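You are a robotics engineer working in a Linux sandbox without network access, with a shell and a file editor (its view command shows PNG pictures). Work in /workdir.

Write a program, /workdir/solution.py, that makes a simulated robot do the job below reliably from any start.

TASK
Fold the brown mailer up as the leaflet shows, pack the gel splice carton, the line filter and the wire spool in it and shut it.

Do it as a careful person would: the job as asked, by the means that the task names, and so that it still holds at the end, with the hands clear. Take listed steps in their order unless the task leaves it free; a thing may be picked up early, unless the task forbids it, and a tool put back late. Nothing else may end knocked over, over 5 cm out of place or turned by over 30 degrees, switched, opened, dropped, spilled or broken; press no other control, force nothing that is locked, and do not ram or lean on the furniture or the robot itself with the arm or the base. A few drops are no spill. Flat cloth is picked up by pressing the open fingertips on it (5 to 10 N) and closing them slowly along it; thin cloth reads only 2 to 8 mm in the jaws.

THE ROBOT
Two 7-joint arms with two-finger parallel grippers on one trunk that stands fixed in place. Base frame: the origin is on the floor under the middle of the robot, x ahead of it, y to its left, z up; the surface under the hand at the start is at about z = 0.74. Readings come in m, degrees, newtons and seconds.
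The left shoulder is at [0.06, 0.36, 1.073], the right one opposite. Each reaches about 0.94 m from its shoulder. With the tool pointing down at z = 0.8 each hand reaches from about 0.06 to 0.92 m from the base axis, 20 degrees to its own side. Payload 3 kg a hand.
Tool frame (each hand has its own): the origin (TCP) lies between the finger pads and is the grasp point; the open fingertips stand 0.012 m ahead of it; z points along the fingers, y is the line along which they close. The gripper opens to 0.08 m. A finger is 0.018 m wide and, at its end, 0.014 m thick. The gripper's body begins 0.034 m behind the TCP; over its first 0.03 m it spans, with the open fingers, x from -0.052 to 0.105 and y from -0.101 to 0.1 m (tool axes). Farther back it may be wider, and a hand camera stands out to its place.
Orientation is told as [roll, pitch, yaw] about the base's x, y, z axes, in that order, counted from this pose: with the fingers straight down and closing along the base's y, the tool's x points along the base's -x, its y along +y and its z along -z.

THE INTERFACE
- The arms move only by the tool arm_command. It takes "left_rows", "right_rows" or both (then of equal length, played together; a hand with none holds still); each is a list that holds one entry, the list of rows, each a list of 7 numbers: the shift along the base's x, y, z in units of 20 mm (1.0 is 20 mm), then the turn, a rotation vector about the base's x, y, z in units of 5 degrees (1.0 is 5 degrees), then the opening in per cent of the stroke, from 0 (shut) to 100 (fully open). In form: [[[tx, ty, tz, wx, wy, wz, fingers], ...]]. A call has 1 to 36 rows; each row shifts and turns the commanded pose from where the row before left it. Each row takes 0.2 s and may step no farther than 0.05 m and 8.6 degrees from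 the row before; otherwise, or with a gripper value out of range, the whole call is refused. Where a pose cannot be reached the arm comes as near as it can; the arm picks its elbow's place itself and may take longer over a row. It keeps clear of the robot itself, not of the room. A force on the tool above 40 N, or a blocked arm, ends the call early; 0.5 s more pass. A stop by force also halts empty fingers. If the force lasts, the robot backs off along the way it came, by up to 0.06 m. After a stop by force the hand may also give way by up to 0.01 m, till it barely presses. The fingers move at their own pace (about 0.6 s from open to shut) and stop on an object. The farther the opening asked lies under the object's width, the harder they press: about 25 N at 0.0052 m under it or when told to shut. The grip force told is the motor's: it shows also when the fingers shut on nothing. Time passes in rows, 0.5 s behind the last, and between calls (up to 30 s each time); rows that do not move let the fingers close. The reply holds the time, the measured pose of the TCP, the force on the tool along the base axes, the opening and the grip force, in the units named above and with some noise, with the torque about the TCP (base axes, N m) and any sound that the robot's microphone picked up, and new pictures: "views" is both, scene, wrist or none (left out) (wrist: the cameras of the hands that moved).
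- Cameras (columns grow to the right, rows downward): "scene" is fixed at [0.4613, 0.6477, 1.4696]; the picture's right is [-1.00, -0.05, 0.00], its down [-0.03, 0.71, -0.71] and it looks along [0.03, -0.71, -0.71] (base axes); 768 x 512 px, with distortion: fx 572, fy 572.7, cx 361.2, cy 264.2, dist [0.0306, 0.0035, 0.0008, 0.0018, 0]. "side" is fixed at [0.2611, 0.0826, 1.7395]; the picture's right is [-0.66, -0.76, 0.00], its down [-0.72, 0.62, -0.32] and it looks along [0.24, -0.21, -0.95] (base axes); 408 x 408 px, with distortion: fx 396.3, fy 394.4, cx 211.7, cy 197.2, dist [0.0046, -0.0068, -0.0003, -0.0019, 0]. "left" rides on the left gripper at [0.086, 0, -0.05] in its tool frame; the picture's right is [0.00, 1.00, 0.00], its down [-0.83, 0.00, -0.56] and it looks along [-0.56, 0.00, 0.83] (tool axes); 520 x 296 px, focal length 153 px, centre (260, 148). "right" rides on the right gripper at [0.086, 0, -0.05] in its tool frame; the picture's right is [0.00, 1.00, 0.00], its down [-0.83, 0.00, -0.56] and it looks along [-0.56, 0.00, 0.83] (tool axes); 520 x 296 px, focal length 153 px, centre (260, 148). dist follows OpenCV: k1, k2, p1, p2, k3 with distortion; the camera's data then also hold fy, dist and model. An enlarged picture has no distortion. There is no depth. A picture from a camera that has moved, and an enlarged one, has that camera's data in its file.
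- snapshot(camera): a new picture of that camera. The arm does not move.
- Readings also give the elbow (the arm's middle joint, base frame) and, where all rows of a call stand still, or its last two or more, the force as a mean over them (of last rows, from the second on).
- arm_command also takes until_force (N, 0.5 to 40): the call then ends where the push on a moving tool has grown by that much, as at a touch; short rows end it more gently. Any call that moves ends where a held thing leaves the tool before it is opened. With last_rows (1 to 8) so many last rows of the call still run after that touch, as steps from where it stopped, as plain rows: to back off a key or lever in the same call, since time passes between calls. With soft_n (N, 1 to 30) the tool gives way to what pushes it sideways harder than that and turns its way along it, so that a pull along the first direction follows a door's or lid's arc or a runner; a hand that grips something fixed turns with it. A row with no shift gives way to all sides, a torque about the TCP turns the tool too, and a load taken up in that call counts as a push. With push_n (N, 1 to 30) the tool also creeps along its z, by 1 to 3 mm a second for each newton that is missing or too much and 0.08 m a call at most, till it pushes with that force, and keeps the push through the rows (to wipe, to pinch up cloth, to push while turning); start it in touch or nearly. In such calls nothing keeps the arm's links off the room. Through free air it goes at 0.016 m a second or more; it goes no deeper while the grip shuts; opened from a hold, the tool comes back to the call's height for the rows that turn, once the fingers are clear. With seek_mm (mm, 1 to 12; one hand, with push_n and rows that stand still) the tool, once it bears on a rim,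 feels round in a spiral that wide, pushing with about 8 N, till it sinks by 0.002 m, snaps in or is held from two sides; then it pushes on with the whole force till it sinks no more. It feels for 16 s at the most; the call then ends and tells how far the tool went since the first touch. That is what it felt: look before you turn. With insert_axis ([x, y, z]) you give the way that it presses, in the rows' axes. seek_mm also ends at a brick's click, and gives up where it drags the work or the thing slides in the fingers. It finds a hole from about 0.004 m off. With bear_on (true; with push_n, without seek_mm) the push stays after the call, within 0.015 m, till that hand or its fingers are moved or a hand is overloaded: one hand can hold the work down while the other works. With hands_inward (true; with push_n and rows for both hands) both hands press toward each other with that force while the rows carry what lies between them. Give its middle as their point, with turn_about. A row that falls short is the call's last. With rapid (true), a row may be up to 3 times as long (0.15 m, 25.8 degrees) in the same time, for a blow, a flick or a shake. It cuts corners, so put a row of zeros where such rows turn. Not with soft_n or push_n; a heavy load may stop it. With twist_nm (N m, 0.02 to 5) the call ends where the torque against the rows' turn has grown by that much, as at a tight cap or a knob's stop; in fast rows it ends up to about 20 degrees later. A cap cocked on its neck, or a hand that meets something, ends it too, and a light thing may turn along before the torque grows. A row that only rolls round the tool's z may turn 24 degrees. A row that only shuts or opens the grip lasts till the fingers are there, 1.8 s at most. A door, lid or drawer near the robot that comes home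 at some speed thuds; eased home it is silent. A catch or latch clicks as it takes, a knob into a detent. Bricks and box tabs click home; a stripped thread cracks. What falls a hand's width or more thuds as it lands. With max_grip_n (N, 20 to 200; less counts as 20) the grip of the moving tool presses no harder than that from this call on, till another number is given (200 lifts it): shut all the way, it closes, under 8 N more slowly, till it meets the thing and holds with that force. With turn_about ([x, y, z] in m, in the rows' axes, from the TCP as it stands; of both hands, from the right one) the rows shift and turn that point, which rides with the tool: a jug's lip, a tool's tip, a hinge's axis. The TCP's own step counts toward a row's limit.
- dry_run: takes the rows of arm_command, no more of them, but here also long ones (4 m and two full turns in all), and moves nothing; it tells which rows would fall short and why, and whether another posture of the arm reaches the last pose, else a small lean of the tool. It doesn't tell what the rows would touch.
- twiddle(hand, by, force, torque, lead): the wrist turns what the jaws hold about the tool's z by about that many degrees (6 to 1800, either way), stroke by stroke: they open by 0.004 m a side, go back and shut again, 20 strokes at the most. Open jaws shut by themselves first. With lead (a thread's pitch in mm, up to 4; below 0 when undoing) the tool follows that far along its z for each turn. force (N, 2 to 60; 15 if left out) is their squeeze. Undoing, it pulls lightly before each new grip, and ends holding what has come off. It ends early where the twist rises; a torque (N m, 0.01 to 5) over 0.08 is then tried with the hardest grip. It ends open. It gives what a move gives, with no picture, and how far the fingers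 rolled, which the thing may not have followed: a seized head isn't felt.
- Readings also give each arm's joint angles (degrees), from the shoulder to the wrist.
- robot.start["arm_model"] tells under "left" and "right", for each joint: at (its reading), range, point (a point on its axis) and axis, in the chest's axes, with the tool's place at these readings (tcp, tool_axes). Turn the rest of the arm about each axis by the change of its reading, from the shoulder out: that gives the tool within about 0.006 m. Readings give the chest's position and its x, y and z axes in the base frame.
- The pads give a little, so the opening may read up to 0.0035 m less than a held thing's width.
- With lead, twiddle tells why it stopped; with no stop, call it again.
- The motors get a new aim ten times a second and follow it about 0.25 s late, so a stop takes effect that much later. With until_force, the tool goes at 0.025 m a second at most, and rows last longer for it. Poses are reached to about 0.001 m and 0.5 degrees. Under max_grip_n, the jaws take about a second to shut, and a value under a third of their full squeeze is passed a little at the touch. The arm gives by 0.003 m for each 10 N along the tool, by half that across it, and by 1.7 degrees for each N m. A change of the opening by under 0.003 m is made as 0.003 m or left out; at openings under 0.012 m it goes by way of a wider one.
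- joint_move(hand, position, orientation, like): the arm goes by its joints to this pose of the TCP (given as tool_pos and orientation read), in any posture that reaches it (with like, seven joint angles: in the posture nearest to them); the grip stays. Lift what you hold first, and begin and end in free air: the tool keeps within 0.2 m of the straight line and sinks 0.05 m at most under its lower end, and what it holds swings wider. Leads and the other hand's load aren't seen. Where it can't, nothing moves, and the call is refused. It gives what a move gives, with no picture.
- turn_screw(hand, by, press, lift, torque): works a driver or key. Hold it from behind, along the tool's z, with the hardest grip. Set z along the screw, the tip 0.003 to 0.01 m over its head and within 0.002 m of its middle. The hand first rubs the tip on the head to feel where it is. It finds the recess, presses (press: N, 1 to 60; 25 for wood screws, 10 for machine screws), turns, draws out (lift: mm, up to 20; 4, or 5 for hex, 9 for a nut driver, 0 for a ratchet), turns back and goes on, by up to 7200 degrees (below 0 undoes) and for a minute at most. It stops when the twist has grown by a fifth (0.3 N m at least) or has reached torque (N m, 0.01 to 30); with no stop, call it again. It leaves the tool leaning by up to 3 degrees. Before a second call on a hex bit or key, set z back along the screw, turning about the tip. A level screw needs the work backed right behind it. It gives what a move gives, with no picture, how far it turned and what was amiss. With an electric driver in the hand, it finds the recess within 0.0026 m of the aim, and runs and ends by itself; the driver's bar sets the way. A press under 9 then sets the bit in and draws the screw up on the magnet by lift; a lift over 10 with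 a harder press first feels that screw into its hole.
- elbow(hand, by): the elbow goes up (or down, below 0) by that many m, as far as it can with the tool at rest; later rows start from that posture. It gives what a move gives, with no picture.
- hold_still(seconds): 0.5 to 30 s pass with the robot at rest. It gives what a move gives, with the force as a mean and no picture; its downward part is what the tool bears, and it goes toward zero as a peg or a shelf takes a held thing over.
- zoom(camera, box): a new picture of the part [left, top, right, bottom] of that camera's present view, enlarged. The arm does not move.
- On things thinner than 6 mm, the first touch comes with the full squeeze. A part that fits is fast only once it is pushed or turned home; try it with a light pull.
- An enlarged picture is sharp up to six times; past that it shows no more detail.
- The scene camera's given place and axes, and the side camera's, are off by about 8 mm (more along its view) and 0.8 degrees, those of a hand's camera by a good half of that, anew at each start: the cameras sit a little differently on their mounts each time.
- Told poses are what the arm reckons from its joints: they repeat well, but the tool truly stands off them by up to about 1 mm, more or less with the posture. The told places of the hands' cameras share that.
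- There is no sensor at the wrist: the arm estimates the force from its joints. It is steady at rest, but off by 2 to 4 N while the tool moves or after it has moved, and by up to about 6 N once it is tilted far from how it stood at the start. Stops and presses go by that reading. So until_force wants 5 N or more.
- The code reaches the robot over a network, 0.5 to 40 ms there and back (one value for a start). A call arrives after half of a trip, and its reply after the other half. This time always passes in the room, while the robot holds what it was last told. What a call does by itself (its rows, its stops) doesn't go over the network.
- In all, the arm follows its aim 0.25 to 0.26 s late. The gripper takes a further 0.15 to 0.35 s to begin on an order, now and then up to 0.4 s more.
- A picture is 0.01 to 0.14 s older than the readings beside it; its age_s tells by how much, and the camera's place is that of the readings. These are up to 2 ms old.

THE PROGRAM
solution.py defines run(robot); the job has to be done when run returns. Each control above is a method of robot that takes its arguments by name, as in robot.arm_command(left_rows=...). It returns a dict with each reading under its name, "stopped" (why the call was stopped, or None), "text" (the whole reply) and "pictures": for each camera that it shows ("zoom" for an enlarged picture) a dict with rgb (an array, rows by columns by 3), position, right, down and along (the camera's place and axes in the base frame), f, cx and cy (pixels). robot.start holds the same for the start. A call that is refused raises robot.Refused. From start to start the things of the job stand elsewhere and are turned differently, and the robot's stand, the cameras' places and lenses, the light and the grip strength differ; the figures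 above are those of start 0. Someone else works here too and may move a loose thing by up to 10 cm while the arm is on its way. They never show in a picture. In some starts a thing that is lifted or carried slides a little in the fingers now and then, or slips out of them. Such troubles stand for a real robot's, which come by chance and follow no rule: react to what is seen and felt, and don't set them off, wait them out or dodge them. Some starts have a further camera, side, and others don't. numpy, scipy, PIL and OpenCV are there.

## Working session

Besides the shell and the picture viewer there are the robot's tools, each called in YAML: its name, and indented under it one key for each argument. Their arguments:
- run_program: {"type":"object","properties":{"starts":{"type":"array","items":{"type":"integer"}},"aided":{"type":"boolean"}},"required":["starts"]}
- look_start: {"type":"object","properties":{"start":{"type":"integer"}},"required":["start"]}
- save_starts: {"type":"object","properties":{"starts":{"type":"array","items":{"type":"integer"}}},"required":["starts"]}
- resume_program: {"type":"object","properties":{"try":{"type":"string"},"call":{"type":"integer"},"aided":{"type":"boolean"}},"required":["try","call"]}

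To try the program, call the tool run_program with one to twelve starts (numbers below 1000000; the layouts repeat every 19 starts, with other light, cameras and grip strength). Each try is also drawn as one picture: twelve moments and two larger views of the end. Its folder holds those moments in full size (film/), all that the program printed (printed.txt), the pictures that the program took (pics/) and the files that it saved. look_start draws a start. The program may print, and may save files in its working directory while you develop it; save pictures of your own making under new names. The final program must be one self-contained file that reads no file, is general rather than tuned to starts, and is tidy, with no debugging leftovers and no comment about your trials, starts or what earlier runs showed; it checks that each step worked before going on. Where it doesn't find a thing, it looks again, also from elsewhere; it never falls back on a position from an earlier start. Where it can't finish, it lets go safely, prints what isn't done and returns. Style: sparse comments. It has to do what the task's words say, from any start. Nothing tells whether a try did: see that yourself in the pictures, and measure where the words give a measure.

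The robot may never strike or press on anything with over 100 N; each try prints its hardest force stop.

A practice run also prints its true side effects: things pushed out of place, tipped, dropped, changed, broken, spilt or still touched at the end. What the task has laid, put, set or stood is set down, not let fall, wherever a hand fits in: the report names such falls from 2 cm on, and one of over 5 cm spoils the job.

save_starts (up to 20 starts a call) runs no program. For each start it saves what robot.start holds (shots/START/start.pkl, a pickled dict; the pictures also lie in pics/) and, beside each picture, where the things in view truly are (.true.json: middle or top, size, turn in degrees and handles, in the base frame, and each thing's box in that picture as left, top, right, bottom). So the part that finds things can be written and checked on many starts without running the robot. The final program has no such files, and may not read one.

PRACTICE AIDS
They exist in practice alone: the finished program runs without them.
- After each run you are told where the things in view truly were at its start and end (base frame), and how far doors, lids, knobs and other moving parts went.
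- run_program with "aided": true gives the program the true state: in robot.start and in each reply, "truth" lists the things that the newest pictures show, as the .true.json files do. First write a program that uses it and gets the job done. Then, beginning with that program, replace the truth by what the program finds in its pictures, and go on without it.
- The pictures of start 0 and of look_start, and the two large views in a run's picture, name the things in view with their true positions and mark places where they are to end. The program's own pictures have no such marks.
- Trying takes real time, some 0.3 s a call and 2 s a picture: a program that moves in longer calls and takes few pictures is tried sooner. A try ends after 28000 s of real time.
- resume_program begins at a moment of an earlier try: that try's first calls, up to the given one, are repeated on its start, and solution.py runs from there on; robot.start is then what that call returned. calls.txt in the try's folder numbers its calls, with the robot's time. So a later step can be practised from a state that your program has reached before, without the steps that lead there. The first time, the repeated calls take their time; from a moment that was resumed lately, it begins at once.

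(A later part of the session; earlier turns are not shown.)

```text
truly, parts that move: brown mailer left inner wall turns from 90 (shut) to 0 (open) degrees: -0 at the start, -0 to 1.2 on the way, 1 at the end; brown mailer left wall top turns from 90 (shut) to 0 (open) degrees: -0 at the start, -0 to 3.7 on the way, 1 at the end; brown mailer left outer wall turns from 90 (shut) to 0 (open) degrees: -0 at the start, -0 to 6 on the way, 1.2 at the end; brown mailer right lid wing turns from 90 (shut) to 0 (open) degrees: 0 at the start, 0 to 10.3 on the way, 6.6 at the end; brown mailer left back ear turns from 90 (shut) to 0 (open) degrees: 0 at the start, 0 to 154.4 on the way, 89.3 at the end; brown mailer left front ear turns from 90 (shut) to 0 (open) degrees: -0 at the start, -17.1 to 160.1 on the way, 92.8 at the end; brown mailer right back ear turns from 90 (shut) to 0 (open) degrees: 0 at the start, 0 to 154.4 on the way, 79.9 at the end; brown mailer tuck flap turns from 90 (shut) to 0 (open) degrees: -0 at the start, -0 to -0 on the way, -0 at the end
TROUBLE 296 Trouble('the mailer does not look as it should') ['side:1293', 'locate:694']

start 3: the program ran to its end; ended at 424 s after 230 calls; force stops 0; side effects: none; picture: runs/055_start3/film.png
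truly, at the start (base frame, m): brown mailer middle [0.496, -0.047, 0.741], turned 129.0 degrees; gel splice carton middle [0.542, -0.302, 0.748], turned -42.0 degrees; brown mailer inside top [0.493, -0.05, 0.743], turned 129.0 degrees; line filter middle [0.393, -0.323, 0.749], turned 117.0 degrees; wire spool middle [0.645, 0.257, 0.748], turned -103.0 degrees; brown mailer right front ear middle [0.493, 0.089, 0.741], turned to -0.0 degrees (shut 90.0, open 0.0); brown mailer left lid wing middle [0.429, -0.232, 0.741], turned to 0.0 degrees (shut 90.0, open 0.0); brown mailer right outer wall middle [0.419, 0.048, 0.741], turned to -0.0 degrees (shut 90.0, open 0.0); brown mailer right wall top middle [0.396, 0.076, 0.741], turned to -0.0 degrees (shut 90.0, open 0.0); brown mailer right inner wall middle [0.373, 0.104, 0.741], turned to -0.0 degrees (shut 90.0, open 0.0); brown mailer front wall middle [0.562, 0.006, 0.741], turned to 0.0 degrees (shut 90.0, open 0.0); brown mailer left back ear middle [0.499, -0.183, 0.741], turned to 0.0 degrees (shut 90.0, open 0.0); brown mailer right back ear middle [0.363, -0.016, 0.741], turned to 0.0 degrees (shut 90.0, open 0.0); brown mailer tuck flap middle [0.303, -0.204, 0.741], turned to -0.0 degrees (shut 90.0, open 0.0); brown mailer lid middle [0.365, -0.153, 0.741], turned to -0.0 degrees (shut 90.0, open 0.0); brown mailer back wall middle [0.43, -0.101, 0.741], turned to -0.0 degrees (shut 90.0, open 0.0)
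truly, at the end (base frame, m): brown mailer middle [0.345, -0.063, 0.775], turned -77.0 degrees; gel splice carton middle [0.542, -0.302, 0.748], turned -42.0 degrees; brown mailer inside top [0.349, -0.062, 0.773], turned -77.0 degrees; line filter middle [0.393, -0.323, 0.749], turned 117.0 degrees; wire spool middle [0.688, 0.309, 0.748], turned -103.0 degrees; brown mailer right inner wall middle [0.412, -0.15, 0.828], turned to 71.5 degrees (shut 90.0, open 0.0); brown mailer front wall middle [0.325, -0.068, 0.834], turned to 85.6 degrees (shut 90.0, open 0.0); brown mailer right front ear middle [0.362, -0.146, 0.82], turned to 89.1 degrees (shut 90.0, open 0.0); brown mailer right wall top middle [0.41, -0.182, 0.817], turned to 37.2 degrees (shut 90.0, open 0.0); brown mailer left front ear middle [0.323, 0.019, 0.821], turned to 91.2 degrees (shut 90.0, open 0.0); brown mailer right outer wall middle [0.387, -0.165, 0.794], turned to 50.8 degrees (shut 90.0, open 0.0); brown mailer right back ear middle [0.435, -0.133, 0.764], turned to 79.3 degrees (shut 90.0, open 0.0); brown mailer lid middle [0.498, -0.026, 0.742], turned to -0.5 degrees (shut 90.0, open 0.0); brown mailer left back ear middle [0.395, 0.037, 0.765], turned to 89.7 degrees (shut 90.0, open 0.0); brown mailer right lid wing middle [0.521, -0.125, 0.746], turned to 9.9 degrees (shut 90.0, open 0.0); brown mailer back wall middle [0.417, -0.045, 0.742], turned to 40.0 degrees (shut 90.0, open 0.0)
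truly, parts that move: brown mailer right front ear turns from 90 (shut) to 0 (open) degrees: -0 at the start, -21.1 to 160.5 on the way, 89.1 at the end; brown mailer left lid wing turns from 90 (shut) to 0 (open) degrees: 0 at the start, -1 to 1.3 on the way, -0.7 at the end; brown mailer right outer wall turns from 90 (shut) to 0 (open) degrees: -0 at the start, -0 to 90.9 on the way, 50.8 at the end; brown mailer right wall top turns from 90 (shut) to 0 (open) degrees: -0 at the start, -0 to 73 on the way, 37.2 at the end; brown mailer right inner wall turns from 90 (shut) to 0 (open) degrees: -0 at the start, -0 to 122.6 on the way, 71.5 at the end; brown mailer front wall turns from 90 (shut) to 0 (open) degrees: 0 at the start, 0 to 144.1 on the way, 85.6 at the end; brown mailer left back ear turns from 90 (shut) to 0 (open) degrees: 0 at the start, 0 to 156.2 on the way, 89.7 at the end; brown mailer right back ear turns from 90 (shut) to 0 (open) degrees: 0 at the start, 0 to 154.4 on the way, 79.3 at the end
TROUBLE 230 Trouble('the mailer does not look as it should') ['side:1293', 'locate:694']

start 5: the program ran to its end; ended at 354 s after 204 calls; force stops 0; side effects: none; picture: runs/055_start5/film.png
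truly, at the start (base frame, m): brown mailer middle [0.467, -0.009, 0.741], turned -51.0 degrees; gel splice carton middle [0.449, -0.29, 0.748], turned -176.0 degrees; brown mailer inside top [0.47, -0.007, 0.743], turned -51.0 degrees; line filter middle [0.585, -0.267, 0.749], turned -26.0 degrees; wire spool middle [0.791, 0.243, 0.748], turned 53.0 degrees; brown mailer right front ear middle [0.469, -0.146, 0.741], turned to -0.0 degrees (shut 90.0, open 0.0); brown mailer right inner wall middle [0.589, -0.161, 0.741], turned to -0.0 degrees (shut 90.0, open 0.0); brown mailer right wall top middle [0.566, -0.133, 0.741], turned to -0.0 degrees (shut 90.0, open 0.0); brown mailer right outer wall middle [0.543, -0.104, 0.741], turned to -0.0 degrees (shut 90.0, open 0.0); brown mailer left lid wing middle [0.533, 0.175, 0.741], turned to 0.0 degrees (shut 90.0, open 0.0); brown mailer front wall middle [0.401, -0.063, 0.741], turned to 0.0 degrees (shut 90.0, open 0.0); brown mailer tuck flap middle [0.659, 0.147, 0.741], turned to -0.0 degrees (shut 90.0, open 0.0); brown mailer lid middle [0.598, 0.097, 0.741], turned to -0.0 degrees (shut 90.0, open 0.0); brown mailer left back ear middle [0.464, 0.127, 0.741], turned to 0.0 degrees (shut 90.0, open 0.0); brown mailer right back ear middle [0.599, -0.041, 0.741], turned to 0.0 degrees (shut 90.0, open 0.0); brown mailer back wall middle [0.533, 0.044, 0.741], turned to -0.0 degrees (shut 90.0, open 0.0)
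truly, at the end (base frame, m): brown mailer middle [0.352, -0.038, 0.775], turned -79.0 degrees; gel splice carton middle [0.707, -0.294, 0.748], turned 180.0 degrees; brown mailer inside top [0.356, -0.038, 0.774], turned -79.0 degrees; line filter middle [0.585, -0.267, 0.749], turned -26.0 degrees; wire spool middle [0.791, 0.243, 0.748], turned 53.0 degrees; brown mailer right inner wall middle [0.415, -0.129, 0.828], turned to 72.3 degrees (shut 90.0, open 0.0); brown mailer front wall middle [0.332, -0.042, 0.836], turned to 84.7 degrees (shut 90.0, open 0.0); brown mailer right wall top middle [0.411, -0.16, 0.817], turned to 37.2 degrees (shut 90.0, open 0.0); brown mailer right front ear middle [0.365, -0.123, 0.822], turned to 89.1 degrees (shut 90.0, open 0.0); brown mailer right outer wall middle [0.388, -0.143, 0.795], turned to 50.7 degrees (shut 90.0, open 0.0); brown mailer left front ear middle [0.334, 0.045, 0.822], turned to 90.3 degrees (shut 90.0, open 0.0); brown mailer right back ear middle [0.438, -0.113, 0.764], turned to 79.1 degrees (shut 90.0, open 0.0); brown mailer left inner wall middle [0.317, 0.153, 0.778], turned to 0.8 degrees (shut 90.0, open 0.0); brown mailer right lid wing middle [0.523, -0.109, 0.746], turned to 9.3 degrees (shut 90.0, open 0.0); brown mailer lid middle [0.505, -0.01, 0.742], turned to -0.7 degrees (shut 90.0, open 0.0); brown mailer back wall middle [0.423, -0.025, 0.742], turned to 41.3 degrees (shut 90.0, open 0.0)
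truly, parts that move: brown mailer right front ear turns from 90 (shut) to 0 (open) degrees: -0 at the start, -17.1 to 163.3 on the way, 89.1 at the end; brown mailer right inner wall turns from 90 (shut) to 0 (open) degrees: -0 at the start, -0 to 122.2 on the way, 72.3 at the end; brown mailer right wall top turns from 90 (shut) to 0 (open) degrees: -0 at the start, -0 to 73.6 on the way, 37.2 at the end; brown mailer right outer wall turns from 90 (shut) to 0 (open) degrees: -0 at the start, -0 to 91.5 on the way, 50.7 at the end; brown mailer left lid wing turns from 90 (shut) to 0 (open) degrees: 0 at the start, -0.8 to 1.3 on the way, -0.6 at the end; brown mailer front wall turns from 90 (shut) to 0 (open) degrees: 0 at the start, -0.1 to 142.7 on the way, 84.7 at the end; brown mailer tuck flap turns from 90 (shut) to 0 (open) degrees: -0 at the start, -1.6 to 0.1 on the way, -0.9 at the end; brown mailer lid turns from 90 (shut) to 0 (open) degrees: -0 at the start, -0.7 to 10.5 on the way, -0.7 at the end
TROUBLE 204 Trouble('the mailer does not look as it should') ['side:1293', 'locate:694']

start 7: the program ran to its end; ended at 701 s after 412 calls; force stops 0; side effects: none; picture: runs/055_start7/film.png
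truly, at the start (base frame, m): brown mailer middle [0.491, 0.126, 0.741], turned -83.0 degrees; gel splice carton middle [0.481, -0.224, 0.748], turned 7.0 degrees; brown mailer inside top [0.495, 0.127, 0.743], turned -83.0 degrees; line filter middle [0.631, -0.098, 0.749], turned 33.0 degrees; wire spool middle [0.671, 0.369, 0.748], turned -129.0 degrees; brown mailer left inner wall middle [0.467, 0.319, 0.741], turned to -0.0 degrees (shut 90.0, open 0.0); brown mailer left wall top middle [0.471, 0.284, 0.741], turned to -0.0 degrees (shut 90.0, open 0.0); brown mailer left back ear middle [0.56, 0.243, 0.741], turned to 0.0 degrees (shut 90.0, open 0.0); brown mailer left lid wing middle [0.645, 0.248, 0.741], turned to 0.0 degrees (shut 90.0, open 0.0); brown mailer left outer wall middle [0.476, 0.247, 0.741], turned to -0.0 degrees (shut 90.0, open 0.0); brown mailer right inner wall middle [0.515, -0.067, 0.741], turned to -0.0 degrees (shut 90.0, open 0.0); brown mailer right wall top middle [0.51, -0.032, 0.741], turned to -0.0 degrees (shut 90.0, open 0.0); brown mailer left front ear middle [0.395, 0.223, 0.741], turned to -0.0 degrees (shut 90.0, open 0.0); splice tray middle [0.685, 0.575, 0.745], turned -1.0 degrees; brown mailer back wall middle [0.575, 0.137, 0.741], turned to -0.0 degrees (shut 90.0, open 0.0); brown mailer right outer wall middle [0.506, 0.005, 0.741], turned to -0.0 degrees (shut 90.0, open 0.0)
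truly, at the end (base frame, m): brown mailer middle [0.427, 0.031, 0.741], turned -84.0 degrees; gel splice carton middle [0.418, 0.005, 0.751], turned 6.0 degrees; brown mailer inside top [0.431, 0.031, 0.743], turned -84.0 degrees; line filter middle [0.412, 0.054, 0.752], turned 6.0 degrees; wire spool middle [0.416, 0.005, 0.768], turned -123.0 degrees; brown mailer left wall top middle [0.417, 0.115, 0.808], turned to 92.1 degrees (shut 90.0, open 0.0); brown mailer lid middle [0.427, 0.031, 0.806], turned to 91.5 degrees (shut 90.0, open 0.0); brown mailer left lid wing middle [0.42, 0.105, 0.782], turned to 94.4 degrees (shut 90.0, open 0.0); brown mailer left inner wall middle [0.418, 0.112, 0.776], turned to 87.3 degrees (shut 90.0, open 0.0); brown mailer left outer wall middle [0.417, 0.119, 0.775], turned to 89.6 degrees (shut 90.0, open 0.0); brown mailer left back ear middle [0.445, 0.118, 0.773], turned to 89.5 degrees (shut 90.0, open 0.0); brown mailer left front ear middle [0.388, 0.112, 0.774], turned to 89.4 degrees (shut 90.0, open 0.0); brown mailer back wall middle [0.478, 0.036, 0.775], turned to 91.1 degrees (shut 90.0, open 0.0); brown mailer tuck flap middle [0.378, 0.025, 0.774], turned to 88.1 degrees (shut 90.0, open 0.0); brown mailer front wall middle [0.375, 0.025, 0.775], turned to 89.3 degrees (shut 90.0, open 0.0); brown mailer right wall top middle [0.437, -0.054, 0.809], turned to 82.0 degrees (shut 90.0, open 0.0)
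truly, parts that move: brown mailer left inner wall turns from 90 (shut) to 0 (open) degrees: -0 at the start, -0 to 109.3 on the way, 87.3 at the end; brown mailer left wall top turns from 90 (shut) to 0 (open) degrees: -0 at the start, -0 to 99.4 on the way, 92.1 at the end; brown mailer left back ear turns from 90 (shut) to 0 (open) degrees: 0 at the start, 0 to 155.2 on the way, 89.5 at the end; brown mailer left lid wing turns from 90 (shut) to 0 (open) degrees: 0 at the start, 0 to 160.9 on the way, 94.4 at the end; brown mailer left outer wall turns from 90 (shut) to 0 (open) degrees: -0 at the start, -0 to 90.4 on the way, 89.6 at the end; brown mailer right inner wall turns from 90 (shut) to 0 (open) degrees: -0 at the start, -0 to 121.1 on the way, 97.4 at the end; brown mailer right wall top turns from 90 (shut) to 0 (open) degrees: -0 at the start, -0 to 83.5 on the way, 82 at the end; brown mailer left front ear turns from 90 (shut) to 0 (open) degrees: -0 at the start, -18.1 to 158.7 on the way, 89.4 at the end
DONE

start 8: the program ran to its end; ended at 240 s after 125 calls; force stops 0; side effects: mailer front is still touched; picture: runs/055_start8/film.png
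truly, at the start (base frame, m): brown mailer middle [0.446, 0.049, 0.741], turned -92.0 degrees; gel splice carton middle [0.581, -0.149, 0.748], turned -104.0 degrees; brown mailer inside top [0.45, 0.049, 0.743], turned -92.0 degrees; line filter middle [0.361, -0.244, 0.749], turned 73.0 degrees; wire spool middle [0.724, 0.237, 0.748], turned -102.0 degrees; brown mailer left inner wall middle [0.453, 0.244, 0.741], turned to -0.0 degrees (shut 90.0, open 0.0); brown mailer left wall top middle [0.451, 0.208, 0.741], turned to -0.0 degrees (shut 90.0, open 0.0); brown mailer left outer wall middle [0.45, 0.171, 0.741], turned to -0.0 degrees (shut 90.0, open 0.0); brown mailer left back ear middle [0.533, 0.154, 0.741], turned to 0.0 degrees (shut 90.0, open 0.0); brown mailer left front ear middle [0.366, 0.159, 0.741], turned to -0.0 degrees (shut 90.0, open 0.0); brown mailer right inner wall middle [0.44, -0.146, 0.741], turned to -0.0 degrees (shut 90.0, open 0.0); brown mailer left lid wing middle [0.617, 0.145, 0.741], turned to 0.0 degrees (shut 90.0, open 0.0); brown mailer right wall top middle [0.441, -0.11, 0.741], turned to -0.0 degrees (shut 90.0, open 0.0); brown mailer back wall middle [0.531, 0.046, 0.741], turned to -0.0 degrees (shut 90.0, open 0.0); brown mailer front wall middle [0.362, 0.052, 0.741], turned to 0.0 degrees (shut 90.0, open 0.0); brown mailer right back ear middle [0.526, -0.061, 0.741], turned to 0.0 degrees (shut 90.0, open 0.0)
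truly, at the end (base frame, m): brown mailer middle [0.442, -0.013, 0.743], turned -92.0 degrees; gel splice carton middle [0.635, -0.22, 0.748], turned -180.0 degrees; brown mailer inside top [0.446, -0.013, 0.745], turned -92.0 degrees; line filter middle [0.345, -0.249, 0.749], turned 92.0 degrees; wire spool middle [0.724, 0.237, 0.748], turned -102.0 degrees; brown mailer right front ear middle [0.409, -0.096, 0.775], turned to 94.0 degrees (shut 90.0, open 0.0); brown mailer front wall middle [0.389, -0.012, 0.776], turned to 86.3 degrees (shut 90.0, open 0.0); brown mailer left lid wing middle [0.613, 0.084, 0.746], turned to 1.2 degrees (shut 90.0, open 0.0); brown mailer right outer wall middle [0.438, -0.134, 0.744], turned to 6.3 degrees (shut 90.0, open 0.0); brown mailer lid middle [0.611, -0.018, 0.743], turned to 0.3 degrees (shut 90.0, open 0.0); brown mailer tuck flap middle [0.69, -0.02, 0.744], turned to 0.6 degrees (shut 90.0, open 0.0); brown mailer right wall top middle [0.437, -0.171, 0.748], turned to 0.7 degrees (shut 90.0, open 0.0); brown mailer left back ear middle [0.528, 0.069, 0.768], turned to 89.8 degrees (shut 90.0, open 0.0); brown mailer left front ear middle [0.414, 0.071, 0.778], turned to 92.6 degrees (shut 90.0, open 0.0); brown mailer right back ear middle [0.523, -0.101, 0.764], turned to 88.3 degrees (shut 90.0, open 0.0); brown mailer right inner wall middle [0.436, -0.207, 0.752], turned to 0.9 degrees (shut 90.0, open 0.0)
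truly, parts that move: brown mailer left inner wall turns from 90 (shut) to 0 (open) degrees: -0 at the start, -0 to 1.2 on the way, 1.1 at the end; brown mailer left wall top turns from 90 (shut) to 0 (open) degrees: -0 at the start, -0 to 3.2 on the way, 1.1 at the end; brown mailer left outer wall turns from 90 (shut) to 0 (open) degrees: -0 at the start, -0 to 5.3 on the way, 0 at the end; brown mailer left back ear turns from 90 (shut) to 0 (open) degrees: 0 at the start, 0 to 154.9 on the way, 89.8 at the end; brown mailer left front ear turns from 90 (shut) to 0 (open) degrees: -0 at the start, -17.6 to 159.1 on the way, 92.6 at the end; brown mailer right inner wall turns from 90 (shut) to 0 (open) degrees: -0 at the start, -0 to 0.9 on the way, 0.9 at the end; brown mailer left lid wing turns from 90 (shut) to 0 (open) degrees: 0 at the start, 0 to 1.3 on the way, 1.2 at the end; brown mailer right wall top turns from 90 (shut) to 0 (open) degrees: -0 at the start, -0 to 0.7 on the way, 0.7 at the end
TROUBLE 125 Trouble('the lid is not in the fingers') ['back:1281', 'raise_back_wall:1109', 'close_on:997']

start 9: the program ran to its end; ended at 352 s after 195 calls; force stops 0; side effects: none; picture: runs/055_start9/film.png
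truly, at the start (base frame, m): brown mailer middle [0.379, -0.017, 0.741], turned -76.0 degrees; gel splice carton middle [0.587, -0.202, 0.748], turned 178.0 degrees; brown mailer inside top [0.383, -0.016, 0.743], turned -76.0 degrees; line filter middle [0.429, -0.332, 0.749], turned -144.0 degrees; wire spool middle [0.601, 0.184, 0.748], turned -34.0 degrees; brown mailer right inner wall middle [0.427, -0.206, 0.741], turned to -0.0 degrees (shut 90.0, open 0.0); brown mailer left lid wing middle [0.518, 0.123, 0.741], turned to 0.0 degrees (shut 90.0, open 0.0); brown mailer tuck flap middle [0.62, 0.044, 0.741], turned to -0.0 degrees (shut 90.0, open 0.0); brown mailer right wall top middle [0.418, -0.171, 0.741], turned to -0.0 degrees (shut 90.0, open 0.0); brown mailer right outer wall middle [0.409, -0.135, 0.741], turned to -0.0 degrees (shut 90.0, open 0.0); leaflet middle [0.821, -0.032, 0.873], turned -87.0 degrees; brown mailer lid middle [0.543, 0.024, 0.741], turned to -0.0 degrees (shut 90.0, open 0.0); brown mailer right back ear middle [0.487, -0.101, 0.741], turned to 0.0 degrees (shut 90.0, open 0.0); brown mailer left back ear middle [0.434, 0.108, 0.741], turned to 0.0 degrees (shut 90.0, open 0.0); brown mailer right front ear middle [0.325, -0.142, 0.741], turned to -0.0 degrees (shut 90.0, open 0.0); brown mailer right lid wing middle [0.567, -0.074, 0.741], turned to 0.0 degrees (shut 90.0, open 0.0)
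truly, at the end (base frame, m): brown mailer middle [0.387, 0.0, 0.741], turned -89.0 degrees; gel splice carton middle [0.587, -0.202, 0.748], turned 178.0 degrees; brown mailer inside top [0.391, 0.0, 0.743], turned -89.0 degrees; line filter middle [0.506, -0.359, 0.749], turned 180.0 degrees; wire spool middle [0.601, 0.184, 0.748], turned -34.0 degrees; brown mailer tuck flap middle [0.468, 0.001, 0.936], turned to -1.3 degrees (shut 90.0, open 0.0); brown mailer right lid wing middle [0.453, -0.1, 0.857], turned to 8.8 degrees (shut 90.0, open 0.0); brown mailer lid middle [0.456, 0.001, 0.857], turned to 0.9 degrees (shut 90.0, open 0.0); brown mailer right wall top middle [0.388, -0.085, 0.81], turned to 71.4 degrees (shut 90.0, open 0.0); brown mailer left lid wing middle [0.455, 0.103, 0.857], turned to -0.3 degrees (shut 90.0, open 0.0); brown mailer left inner wall middle [0.385, 0.195, 0.743], turned to 1.0 degrees (shut 90.0, open 0.0); brown mailer right inner wall middle [0.388, -0.081, 0.778], turned to 107.7 degrees (shut 90.0, open 0.0); brown mailer right back ear middle [0.422, -0.084, 0.777], turned to 89.5 degrees (shut 90.0, open 0.0); brown mailer right outer wall middle [0.388, -0.088, 0.775], turned to 89.8 degrees (shut 90.0, open 0.0); brown mailer right front ear middle [0.356, -0.085, 0.776], turned to 89.5 degrees (shut 90.0, open 0.0); brown mailer left wall top middle [0.386, 0.159, 0.742], turned to 0.9 degrees (shut 90.0, open 0.0)
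truly, parts that move: brown mailer right inner wall turns from 90 (shut) to 0 (open) degrees: -0 at the start, -0 to 121.9 on the way, 107.7 at the end; brown mailer left lid wing turns from 90 (shut) to 0 (open) degrees: 0 at the start, -0.6 to 1.3 on the way, -0.3 at the end; brown mailer tuck flap turns from 90 (shut) to 0 (open) degrees: -0 at the start, -2.4 to -0 on the way, -1.3 at the end; brown mailer right wall top turns from 90 (shut) to 0 (open) degrees: -0 at the start, -0 to 77.3 on the way, 71.4 at the end; brown mailer right outer wall turns from 90 (shut) to 0 (open) degrees: -0 at the start, -0 to 91.5 on the way, 89.8 at the end; brown mailer lid turns from 90 (shut) to 0 (open) degrees: -0 at the start, -1.2 to 13.5 on the way, 0.9 at the end; brown mailer right back ear turns from 90 (shut) to 0 (open) degrees: 0 at the start, 0 to 153.4 on the way, 89.5 at the end; brown mailer left back ear turns from 90 (shut) to 0 (open) degrees: 0 at the start, 0 to 152.7 on the way, 88.8 at the end
TROUBLE 195 Trouble('failed: lock the right side') []

start 11: the program ran to its end; ended at 344 s after 188 calls; force stops 0; side effects: none; picture: runs/055_start11/film.png
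truly, at the start (base frame, m): brown mailer middle [0.38, -0.103, 0.741], turned -72.0 degrees; gel splice carton middle [0.611, -0.259, 0.748], turned -18.0 degrees; brown mailer inside top [0.384, -0.102, 0.743], turned -72.0 degrees; line filter middle [0.416, -0.4, 0.749], turned -45.0 degrees; wire spool middle [0.492, 0.223, 0.748], turned 154.0 degrees; brown mailer left back ear middle [0.426, 0.025, 0.741], turned to 0.0 degrees (shut 90.0, open 0.0); brown mailer left wall top middle [0.331, 0.048, 0.741], turned to -0.0 degrees (shut 90.0, open 0.0); brown mailer left outer wall middle [0.342, 0.013, 0.741], turned to -0.0 degrees (shut 90.0, open 0.0); brown mailer left inner wall middle [0.32, 0.082, 0.741], turned to -0.0 degrees (shut 90.0, open 0.0); brown mailer left lid wing middle [0.509, 0.045, 0.741], turned to 0.0 degrees (shut 90.0, open 0.0); brown mailer right inner wall middle [0.44, -0.289, 0.741], turned to -0.0 degrees (shut 90.0, open 0.0); brown mailer back wall middle [0.461, -0.077, 0.741], turned to -0.0 degrees (shut 90.0, open 0.0); brown mailer left front ear middle [0.267, -0.027, 0.741], turned to -0.0 degrees (shut 90.0, open 0.0); brown mailer right wall top middle [0.429, -0.255, 0.741], turned to -0.0 degrees (shut 90.0, open 0.0); brown mailer lid middle [0.54, -0.052, 0.741], turned to -0.0 degrees (shut 90.0, open 0.0); brown mailer right outer wall middle [0.417, -0.22, 0.741], turned to -0.0 degrees (shut 90.0, open 0.0)
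truly, at the end (base frame, m): brown mailer middle [0.333, -0.019, 0.778], turned -89.0 degrees; gel splice carton middle [0.611, -0.259, 0.748], turned -18.0 degrees; brown mailer inside top [0.337, -0.019, 0.776], turned -89.0 degrees; line filter middle [0.416, -0.4, 0.749], turned -45.0 degrees; wire spool middle [0.492, 0.223, 0.748], turned 154.0 degrees; brown mailer right inner wall middle [0.384, -0.117, 0.827], turned to 71.3 degrees (shut 90.0, open 0.0); brown mailer left inner wall middle [0.331, 0.175, 0.78], turned to 0.9 degrees (shut 90.0, open 0.0); brown mailer right wall top middle [0.375, -0.148, 0.818], turned to 38.4 degrees (shut 90.0, open 0.0); brown mailer right front ear middle [0.336, -0.105, 0.823], turned to 89.1 degrees (shut 90.0, open 0.0); brown mailer front wall middle [0.317, -0.02, 0.839], turned to 85.3 degrees (shut 90.0, open 0.0); brown mailer left wall top middle [0.33, 0.139, 0.779], turned to 0.8 degrees (shut 90.0, open 0.0); brown mailer right outer wall middle [0.354, -0.128, 0.796], turned to 51.7 degrees (shut 90.0, open 0.0); brown mailer left front ear middle [0.332, 0.066, 0.824], turned to 88.0 degrees (shut 90.0, open 0.0); brown mailer right back ear middle [0.404, -0.107, 0.764], turned to 80.1 degrees (shut 90.0, open 0.0); brown mailer left outer wall middle [0.331, 0.103, 0.778], turned to 0.9 degrees (shut 90.0, open 0.0); brown mailer right lid wing middle [0.489, -0.117, 0.746], turned to 10.3 degrees (shut 90.0, open 0.0)
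truly, parts that move: brown mailer left back ear turns from 90 (shut) to 0 (open) degrees: 0 at the start, 0 to 153.1 on the way, 88.5 at the end; brown mailer left wall top turns from 90 (shut) to 0 (open) degrees: -0 at the start, -0 to 2.6 on the way, 0.8 at the end; brown mailer left outer wall turns from 90 (shut) to 0 (open) degrees: -0 at the start, -0 to 6.1 on the way, 0.9 at the end; brown mailer left inner wall turns from 90 (shut) to 0 (open) degrees: -0 at the start, -0 to 2.2 on the way, 0.9 at the end; brown mailer left lid wing turns from 90 (shut) to 0 (open) degrees: 0 at the start, -0.2 to 1.4 on the way, 1.4 at the end; brown mailer right inner wall turns from 90 (shut) to 0 (open) degrees: -0 at the start, -0 to 122.5 on the way, 71.3 at the end; brown mailer back wall turns from 90 (shut) to 0 (open) degrees: -0 at the start, -0.4 to 82.9 on the way, 44.6 at the end; brown mailer left front ear turns from 90 (shut) to 0 (open) degrees: -0 at the start, -19.9 to 153.3 on the way, 88 at the end
TROUBLE 188 Trouble('the mailer does not look as it should') ['side:1293', 'locate:694']

start 14: the program ran to its end; ended at 41 s after 38 calls; force stops 0; side effects: none; picture: runs/055_start14/film.png
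truly, at the start (base frame, m): brown mailer middle [0.374, -0.009, 0.741], turned -117.0 degrees; gel splice carton middle [0.594, -0.246, 0.748], turned -158.0 degrees; brown mailer inside top [0.378, -0.011, 0.743], turned -117.0 degrees; line filter middle [0.365, -0.26, 0.749], turned -3.0 degrees; wire spool middle [0.487, 0.262, 0.748], turned -69.0 degrees; leaflet middle [0.789, 0.082, 0.873], turned -85.0 degrees; brown mailer right lid wing middle [0.477, -0.176, 0.741], turned to 0.0 degrees (shut 90.0, open 0.0); brown mailer left lid wing middle [0.57, 0.004, 0.741], turned to 0.0 degrees (shut 90.0, open 0.0); brown mailer left inner wall middle [0.463, 0.164, 0.741], turned to -0.0 degrees (shut 90.0, open 0.0); brown mailer tuck flap middle [0.595, -0.123, 0.741], turned to -0.0 degrees (shut 90.0, open 0.0); brown mailer left back ear middle [0.498, 0.048, 0.741], turned to 0.0 degrees (shut 90.0, open 0.0); brown mailer left wall top middle [0.447, 0.132, 0.741], turned to -0.0 degrees (shut 90.0, open 0.0); brown mailer lid middle [0.524, -0.086, 0.741], turned to -0.0 degrees (shut 90.0, open 0.0); brown mailer right back ear middle [0.399, -0.143, 0.741], turned to 0.0 degrees (shut 90.0, open 0.0); brown mailer left outer wall middle [0.43, 0.099, 0.741], turned to -0.0 degrees (shut 90.0, open 0.0); brown mailer back wall middle [0.45, -0.048, 0.741], turned to -0.0 degrees (shut 90.0, open 0.0)
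truly, at the end (base frame, m): brown mailer middle [0.374, -0.009, 0.741], turned -117.0 degrees; gel splice carton middle [0.594, -0.246, 0.748], turned -158.0 degrees; brown mailer inside top [0.378, -0.011, 0.743], turned -117.0 degrees; line filter middle [0.365, -0.26, 0.749], turned -3.0 degrees; wire spool middle [0.487, 0.262, 0.748], turned -69.0 degrees; brown mailer right inner wall middle [0.285, -0.182, 0.741], turned to -0.0 degrees (shut 90.0, open 0.0); brown mailer right back ear middle [0.399, -0.143, 0.741], turned to 0.0 degrees (shut 90.0, open 0.0); brown mailer right wall top middle [0.301, -0.15, 0.741], turned to -0.0 degrees (shut 90.0, open 0.0); brown mailer right lid wing middle [0.477, -0.176, 0.741], turned to 0.0 degrees (shut 90.0, open 0.0); brown mailer right outer wall middle [0.318, -0.118, 0.741], turned to -0.0 degrees (shut 90.0, open 0.0); brown mailer right front ear middle [0.251, -0.067, 0.741], turned to -0.0 degrees (shut 90.0, open 0.0); brown mailer back wall middle [0.45, -0.048, 0.741], turned to -0.0 degrees (shut 90.0, open 0.0); brown mailer lid middle [0.524, -0.086, 0.741], turned to -0.0 degrees (shut 90.0, open 0.0); brown mailer tuck flap middle [0.595, -0.123, 0.741], turned to -0.0 degrees (shut 90.0, open 0.0); brown mailer left inner wall middle [0.463, 0.164, 0.741], turned to -0.0 degrees (shut 90.0, open 0.0); brown mailer left front ear middle [0.349, 0.125, 0.741], turned to -0.0 degrees (shut 90.0, open 0.0)
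truly, parts that move: brown mailer right lid wing turns from 90 (shut) to 0 (open) degrees: 0 at the start, 0 to 0 on the way, 0 at the end; brown mailer left lid wing turns from 90 (shut) to 0 (open) degrees: 0 at the start, 0 to 0 on the way, 0 at the end; brown mailer left inner wall turns from 90 (shut) to 0 (open) degrees: -0 at the start, -0 to -0 on the way, -0 at the end; brown mailer tuck flap turns from 90 (shut) to 0 (open) degrees: -0 at the start, -0 to -0 on the way, -0 at the end; brown mailer left back ear turns from 90 (shut) to 0 (open) degrees: 0 at the start, 0 to 0 on the way, 0 at the end; brown mailer left wall top turns from 90 (shut) to 0 (open) degrees: -0 at the start, -0 to -0 on the way, -0 at the end; brown mailer lid turns from 90 (shut) to 0 (open) degrees: -0 at the start, -0 to -0 on the way, -0 at the end; brown mailer right back ear turns from 90 (shut) to 0 (open) degrees: 0 at the start, 0 to 0 on the way, 0 at the end
TROUBLE 38 Trouble('the line filter cannot be gripped') ['front:1260', 'place_blank:938', 'park:1361', 'park:893', 'take:881']
```

```bash
cd /workdir; for d in runs/055_*; do echo $d $(grep -c . $d/log.txt) $(grep '##' $d/log.txt | tail -1) $(tail -1 $d/log.txt | cut -c1-250); done
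```

```text
runs/055_start0 19 ## 14 -> 0 t22 TROUBLE 60 Trouble('a hand ran into something: stopped in row 4 (left hand): the force on the tool passed its limit at 40 N (th') ['front:1260', 'place_blank:942', 'push:1360', 'push:954', 'go:174', 'move:169']
runs/055_start1 61 ## 264 pack the carton -> 7 t433 TROUBLE 294 Trouble('the line filter cannot be gripped') ['pack:1297', 'take:881']
runs/055_start11 41 ## 126 raise the back wall -> 4 t268 TROUBLE 188 Trouble('the mailer does not look as it should') ['side:1293', 'locate:694']
runs/055_start14 12 ## 14 -> 0 t23 TROUBLE 38 Trouble('the line filter cannot be gripped') ['front:1260', 'place_blank:938', 'park:1361', 'park:893', 'take:881']
runs/055_start2 66 ## 235 raise the back wall -> 4 t452 TROUBLE 296 Trouble('the mailer does not look as it should') ['side:1293', 'locate:694']
runs/055_start3 50 ## 169 raise the back wall -> 4 t348 TROUBLE 230 Trouble('the mailer does not look as it should') ['side:1293', 'locate:694']
runs/055_start5 45 ## 142 raise the back wall -> 4 t278 TROUBLE 204 Trouble('the mailer does not look as it should') ['side:1293', 'locate:694']
runs/055_start7 81 ## 412 shut the lid -> 12 t701 DONE
runs/055_start8 22 ## 114 fold in the left ears -> 3 t220 TROUBLE 125 Trouble('the lid is not in the fingers') ['back:1281', 'raise_back_wall:1109', 'close_on:997']
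runs/055_start9 40 ## 140 raise the back wall -> 4 t281 TROUBLE 195 Trouble('failed: lock the right side') []
```

```bash
cd /workdir; for s in 1 3 2; do echo start $s; sed -n '/raise the back wall/,/## .* lock the left/p' runs/055_start$s/log.txt | grep -v seen | sed -e 's/ w2.[0-9]//' -e 's/RW=[0-9]* //; s/L[FB]E=[0-9]* //g; s/RFE=\(89\|90\) //; s/RBE=\(89\|90\) //; s/RO=\(89\|90\) //; s/; the commanded.*//' | head -$([ $s = 1 ] && echo 18 || echo 9); done; grep -B1 'raise the back wall' runs/055_*/log.txt | grep seen | sed 's/front=.*back=/back=/' | cut -c10-; grep -h -A1 'in the left ears' runs/055_*/log.txt | grep seen | cut -c1-50
```

```text
start 1
## 136 raise the back wall -> 4 t265
   ! 156 stopped in row 5 (right hand): the held thing left the tool
.157 l[-70.2 70.6 158. ] F[-2. -1. 0.] r[87.3 -5.1 48.7] w10.0 F[1. -1. -0.] box [2.8 -2. 2. ] -0.2 t0 front=86 back=79 lid=6 RT=63 RI=115
.159 l[-71.5 71.3 158.4] F[-3. -0. -0.] r[85.2 -4.7 48.9] w10.5 F[4. -2. -1.] box [0.8 -1. 2. ] -0.2 t0 front=86 back=79 lid=6 RT=62 RI=115
.161 l[-72. 59. 158.8] F[-4. 3. 2.] r[86. -6. 48.9] w10.5 F[3. -3. -1.] box [0.9 -5. 2. ] 0.8 t0 front=86 back=84 lid=2 RT=62 RI=115
.163 l[-72.3 57.9 159.2] F[-4. 3. 2.] r[84.9 -4.5 37.5] w10.8 F[9. -6. 29.] box [0.9 -6. 1. ] 0.8 t0 front=86 back=84 RFE=91 RBE=91 RT=70 RI=108
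.165 l[-72.3 58. 159.2] F[-4. 2. 1.] r[85. -4.5 37.6] w10.5 F[8. -3. 16.] box [0.9 -6. 1. ] 0.8 t0 front=86 back=84 RFE=91 RBE=91 RT=69 RI=109
.167 l[-72.4 55.4 159.2] w3.0 F[-5. 3. 0.] r[85. -4.5 37.6] w10.5 F[8. -3. 15.] box [0.9 -6. 2. ] 0.8 t0 front=86 back=86 RFE=91 RBE=91 RT=69 RI=109
.169 l[-72.4 55.1 159.3] w3.0 F[-5. 3. 0.] r[84.8 -4.4 37.5] w10.8 F[8. -5. 26.] box [0.9 -6. 2. ] 0.8 t0 front=86 back=86 RFE=91 RBE=91 RT=69 RI=109
.171 l[-72. 55.1 159.1] F[-6. 3. 3.] r[85.8 -4.5 37.8] w10.5 F[7. -2. 13.] box [0.9 -6. 1. ] 0.8 t0 front=86 back=86 RFE=91 RBE=91 RT=69 RI=110
.173 l[-72.5 51.3 159.2] w3.0 F[-5. 5. 4.] r[85.6 -4.5 37.8] w10.5 F[7. -3. 13.] box [0.9 -7. 1. ] 0.8 t0 front=86 back=87 RFE=91 RBE=91 RT=69 RI=110
.175 l[-72.7 50.9 159.2] w3.0 F[-6. 5. 4.] r[85. -4.5 37.4] w10.8 F[11. -6. 30.] box [0.9 -7. 1. ] 0.8 t0 front=86 back=87 RFE=91 RBE=91 RT=70 RI=109
   ! 176 heard: click
.177 l[-72.4 50.8 159.1] w3.0 F[-6. 3. 3.] r[85.5 -4.5 36.5] w10.8 F[7. -2. 13.] box [0.9 -7. 1. ] 0.8 t0 front=87 back=87 RT=83 RI=97
.179 l[-72.9 47.6 159.4] w3.0 F[-5. 6. 3.] r[85.3 -4.6 36.5] w11.1 F[7. -2. 13.] box [0.9 -8. 1. ] 1.8 t0 front=88 back=88 RT=83 RI=97
.181 l[-73. 47.2 159.5] w3.0 F[-6. 5. 4.] r[84.8 -4.7 35.6] w11.3 F[8. -5. 27.] box [0.9 -8. 2. ] 1.8 t0 front=88 back=88 RT=90 RI=90
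## 192 lock the right side -> 5 t335
   ! 215 stopped in row 4 (left hand): the held thing left the tool
start 3
## 169 raise the back wall -> 4 t348
   ! 188 stopped in row 4 (right hand): the held thing left the tool
.191 l[-70.7 71.3 160.5] F[-2. 0. 0.] r[84.9 -5.6 49. ] w10.1 F[3. -2. -1.] box [0.6 -3.8 2. ] 1.0 t0 front=86 back=76 lid=9 RT=54 RI=123
   ! 192 stopped in row 5 (right hand): the held thing left the tool
.193 l[-71.6 64.5 161.3] F[-0. 0. -0.] r[85.4 -7.1 48.6] w8.7 F[-1. -3. -0.] box [0.7 -6.8 2. ] 2.0 t0 front=86 back=76 lid=10 RT=57 RI=122
.195 l[-71.7 64.1 161. ] F[-0. 1. -3.] r[84.9 -6.3 47.6] w8.7 F[ 3. -10. 29.] box [-0.4 -5.8 2. ] 2.0 t0 front=86 back=76 lid=10 RT=58 RI=122
.197 l[-71.8 64.4 161.1] F[-0. 1. -3.] r[84.8 -5.7 47.4] w8.7 F[1. -5. 15.] box [-0.4 -5.8 2. ] 2.0 t0 front=86 back=77 lid=10 RT=58 RI=122
.199 l[-71.9 61.9 161.2] F[0. 5. -2.] r[84.6 -5.8 47.4] w8.7 F[0. -5. 14.] box [-0.4 -5.8 2. ] 2.0 t0 front=86 back=77 lid=11 RT=58 RI=122
.201 l[-71.9 61.5 161.4] F[0. 5. -2.] r[84.5 -5.7 47.3] w8.7 F[2. -9. 28.] box [-0.4 -5.8 2. ] 2.0 t0 front=86 back=77 lid=10 RT=58 RI=121
start 2
## 235 raise the back wall -> 4 t452
   ! 249 stopped in row 4 (right hand): the held thing left the tool
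   ! 255 stopped in row 4 (right hand): the held thing left the tool
.258 l[-72.4 65.9 158. ] F[-3. 2. -3.] r[85.2 -5.3 50.9] w9.0 F[3. -0. -1.] box [0.5 -4. 3. ] 0.2 t1 front=84 back=81 lid=5 RT=69 RI=111
.260 l[-72.6 53.2 158.8] F[-4. 5. 0.] r[85.4 -6.2 50.5] w9.0 F[4. -4. -1.] box [0.5 -6. 3. ] 1.2 t1 front=84 back=87 RT=69 RI=111
.262 l[-72.2 52.7 158.7] F[-4. 6. 0.] r[84.4 -5.6 48.4] w9.0 F[8. -4. 28.] box [-0.5 -6. 1. ] 1.2 t0 front=84 back=87 RT=70 RI=110
.264 l[-72.5 52.7 158.7] F[-4. 4. 0.] r[84.2 -5.7 48.3] w9.0 F[5. -5. 14.] box [-0.5 -6. 1. ] 1.2 t0 front=84 back=87 RT=70 RI=110
.266 l[-72.5 49.3 159. ] F[-4. 6. 1.] r[84.2 -5.7 48.3] w9.0 F[5. -6. 15.] box [-0.5 -6. 1. ] 1.2 t0 front=84 back=89 RT=70 RI=110
.268 l[-72.6 49.2 159. ] F[-3. 5. -0.] r[84.1 -5.6 48.3] w9.1 F[6. -6. 28.] box [-0.5 -6. 1. ] 1.2 t0 front=84 back=89 RT=70 RI=110
start1/log.txt-135 seen [ 1. 164.9] -0.7 a0.72 m843 err [-0.8 -2. ] -0.8 back=79/79 lid=6/7
start11/log.txt-125 seen [23. 156.6] -0.5 a0.70 m816 err [-2.1 -1.1] -0.5 back=78/78 lid=7/7
start2/log.txt-234 seen [4.6 67.7] -0.2 a0.67 m769 err [-0.5 1. ] -0.2 back=81/81 lid=5/5
start3/log.txt-168 seen [-30.7 140.3] -1.0 a0.71 m651 err [-0.6 1.8] -0.0 back=78/77 lid=7/9
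start5/log.txt-141 seen [-25.6 94.2] -0.9 a0.71 m841 err [-0.3 -1.9] -0.0 back=76/76 lid=10/10
start7/log.txt-175 seen [-30.3 96.3] -1.0 a0.73 m711 err [-0. 0.4] -0.2 back=79/78 lid=6/7
start9/log.txt-139 seen [-0.7 158.1] -1.0 a0.73 m734 err [-1.4 1.6] -0.2 back=78/76 lid=8/10
119 seen [ 2.4 170.6] -1.0 a0.96 m2348 err [0.6 -0
111 seen [26.2 165. ] -0.9 a0.98 m3549 err [-0.9 -
220 seen [5. 73.] -0.4 a0.98 m208 err [-0.1 1.3] -
156 seen [-27.3 147.9] -0.7 a0.98 m3169 err [-0.2 
128 seen [-23.9 103.5] -0.6 a0.98 m623 err [-0.7 -
162 seen [-25.4 104. ] -0.7 a0.97 m75 err [0.8 0.1
120 seen [-22.9 103.7] 0.4 a0.97 m1752 err [-0.9 0
126 seen [ 3.2 166.6] -0.9 a0.97 m2999 err [0.6 1.
```

```bash
cd /workdir; sed -n 954p runs/055_start0/solution.py; tail -7 runs/055_start0/log.txt | cut -c1-150; echo; tail -9 runs/055_start1/log.txt | cut -c1-120; echo; cat runs/055_start14/log.txt | cut -c1-120; echo;  tail -5 runs/055_start8/log.txt | cut -c1-170; ls runs/055_start14/pics | tail -12 | tr '\n' ' '; cat dev/sheet.py
```

```text
        if arms.go(hand, way[0], step=3, until_force=8):
42 spot line filter (([449.5, -289.7]), (0.91, 0.82)) [-0.5 -0.7]
54 spot line filter (([665.4, -279.6]), (0.92, 0.84)) [-0.6 -0.6]
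park line filter [229.3 196.7] [278.7 380. ]
57 seen [-21.4 166.4] -28.1 a0.99 m16 err [-0.3 0.4] -0.3
push left (-165+322j) (5+107j) 2
   ! 60 stopped in row 4 (left hand): the force on the tool passed its limit at 40 N (the readings
TROUBLE 60 Trouble('a hand ran into something: stopped in row 4 (left hand): the force on the tool passed its limit at 40 N (th') ['front:1260', 'plac

263 seen [ 4.2 158.7] 0.7 a0.00 m932 err [0.4 -0.2] -0.4 front=90/89 RBE=89 RFE=93 LBE=94 LFE=93 back=89/89 lid=-1/-1
## 264 pack the carton -> 7 t433
266 spot line filter (([571.6, -212.7]), (0.59, 0.78)) [-1.4 -0.7]
271 spot line filter (([571.4, -213.5]), (0.63, 0.74)) [-1.6 -1.5]
276 spot line filter (([570.6, -212.2]), (0.58, 0.79)) [-2.4 -0.2]
281 spot line filter (([571.4, -212.2]), (0.59, 0.76)) [-1.6 -0.2]
286 spot line filter (([570.6, -212.2]), (0.66, 0.75)) [-2.4 -0.2]
291 spot line filter (([570.6, -212.7]), (0.59, 0.78)) [-2.4 -0.7]
TROUBLE 294 Trouble('the line filter cannot be gripped') ['pack:1297', 'take:881']

13 spot gel splice carton (([596. , -245.2]), (0.62, 1.03)) [2. 0.8]
13 spot line filter (([366.2, -258. ]), (0.82, 0.93)) [1.2 2. ]
13 spot wire spool (([489.2, 261.8]), (0.86, 0.98)) [2.2 -0.2]
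table (-332, 404) 237.2 (1+103j) 170.0 [([-0.1, -1.5, -3.3, 0.2, 0.3, 0.1]), ([2.8, -0.9, -2.3, -0. , 0.2, -0.2])]
## 14 -> 0 t23
16 spot line filter (([409.5, -374.2]), (0.9, 0.47)) [ 44.5 -114.2]
18 spot line filter (([365.7, -260.5]), (0.88, 0.84)) [0.7 -0.5]
20 spot line filter (([365.5, -258.5]), (0.88, 0.82)) [0.5 1.5]
25 spot line filter (([365.5, -259.2]), (0.91, 0.82)) [0.5 0.8]
30 spot line filter (([365.5, -259.2]), (0.93, 0.83)) [0.5 0.8]
35 spot line filter (([365.5, -259.2]), (0.87, 0.83)) [0.5 0.8]
TROUBLE 38 Trouble('the line filter cannot be gripped') ['front:1260', 'place_blank:938', 'park:1361', 'park:893', 'take

92 seen [-24.7 103.8] 0.1 a0.96 m1757 err [-1.7 -0.2] 0.1 front=83/82 RBE=90/89 RFE=92/94
113 seen [-22.6 104.1] 0.0 a0.97 m1839 err [-0.7 0.1] 0.1 front=83/83 RBE=90 RFE=93/94 LBE=91/90 LFE=92/93
## 114 fold in the left ears -> 3 t220
120 seen [-22.9 103.7] 0.4 a0.97 m1752 err [-0.9 0.7] -0.6 front=84/83 RBE=91/89 RFE=93/94 LBE=92/90 LFE=92/93
TROUBLE 125 Trouble('the lid is not in the fingers') ['back:1281', 'raise_back_wall:1109', 'close_on:997']
030_zoom.json 030_zoom.png 032_zoom.json 032_zoom.png 035_zoom.json 035_zoom.png 037_zoom.json 037_zoom.png 041_zoom.json 041_zoom.png 043_zoom.json 043_zoom.png import sys,glob,cv2,numpy as np,os
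# sheet.py run-number [pattern] [cols] [width] [first] [last]
a=sys.argv[1:]+[None]*6
d=sorted(glob.glob('/workdir/runs/*'))[-1] if a[0] in(None,'-') else glob.glob(f'/workdir/runs/{int(a[0]):03d}_*')[0]
pat=a[1] or 'zoom'; cols=int(a[2] or 3); W=int(a[3] or 480)
f=sorted(glob.glob(f'{d}/pics/*{pat}*.png')) if pat!='film' else sorted(glob.glob(f'{d}/film/*.png'))
f=f[int(a[4] or 0):int(a[5]) if a[5] else None]
I=[]
for x in f:
    im=cv2.imread(x); H=W*2//3; s=min(W/im.shape[1],H/im.shape[0]); im=cv2.resize(im,None,fx=s,fy=s,interpolation=cv2.INTER_AREA)
    c=np.zeros((H,W,3),'u1'); c[:im.shape[0],:im.shape[1]]=im[:H,:W]
    cv2.putText(c,os.path.basename(x)[:-4],(3,14),0,0.5,(0,255,255),1); I.append(c)
while len(I)%cols: I.append(I[0]*0)
cv2.imwrite('/workdir/out/s.png',np.vstack([np.hstack(I[i:i+cols]) for i in range(0,len(I),cols)])); print(d,len(f))
```

```bash
cd /workdir; python3 - <<'E'
import cv2,glob,numpy as np
def L(s,i): return sorted(glob.glob(f'runs/055_start{s}/pics/*zoom.png'))[i]
fs=[L(14,6),L(14,-2),L(14,-1),L(1,-2),L(1,-1),L(0,-1)]
I=[cv2.resize(cv2.imread(f),(420,240)) for f in fs]
f=[sorted(glob.glob(f'runs/055_start{s}/film/*.png'))[i] for s,i in((0,-1),(8,-1),(7,-1))]
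J=[cv2.resize(cv2.imread(x),(420,262)) for x in f]
cv2.imwrite('out/s.png',np.vstack([np.hstack(I[:3]),np.hstack(I[3:]),np.hstack(J)]))
E
```

```text
(no output)
```

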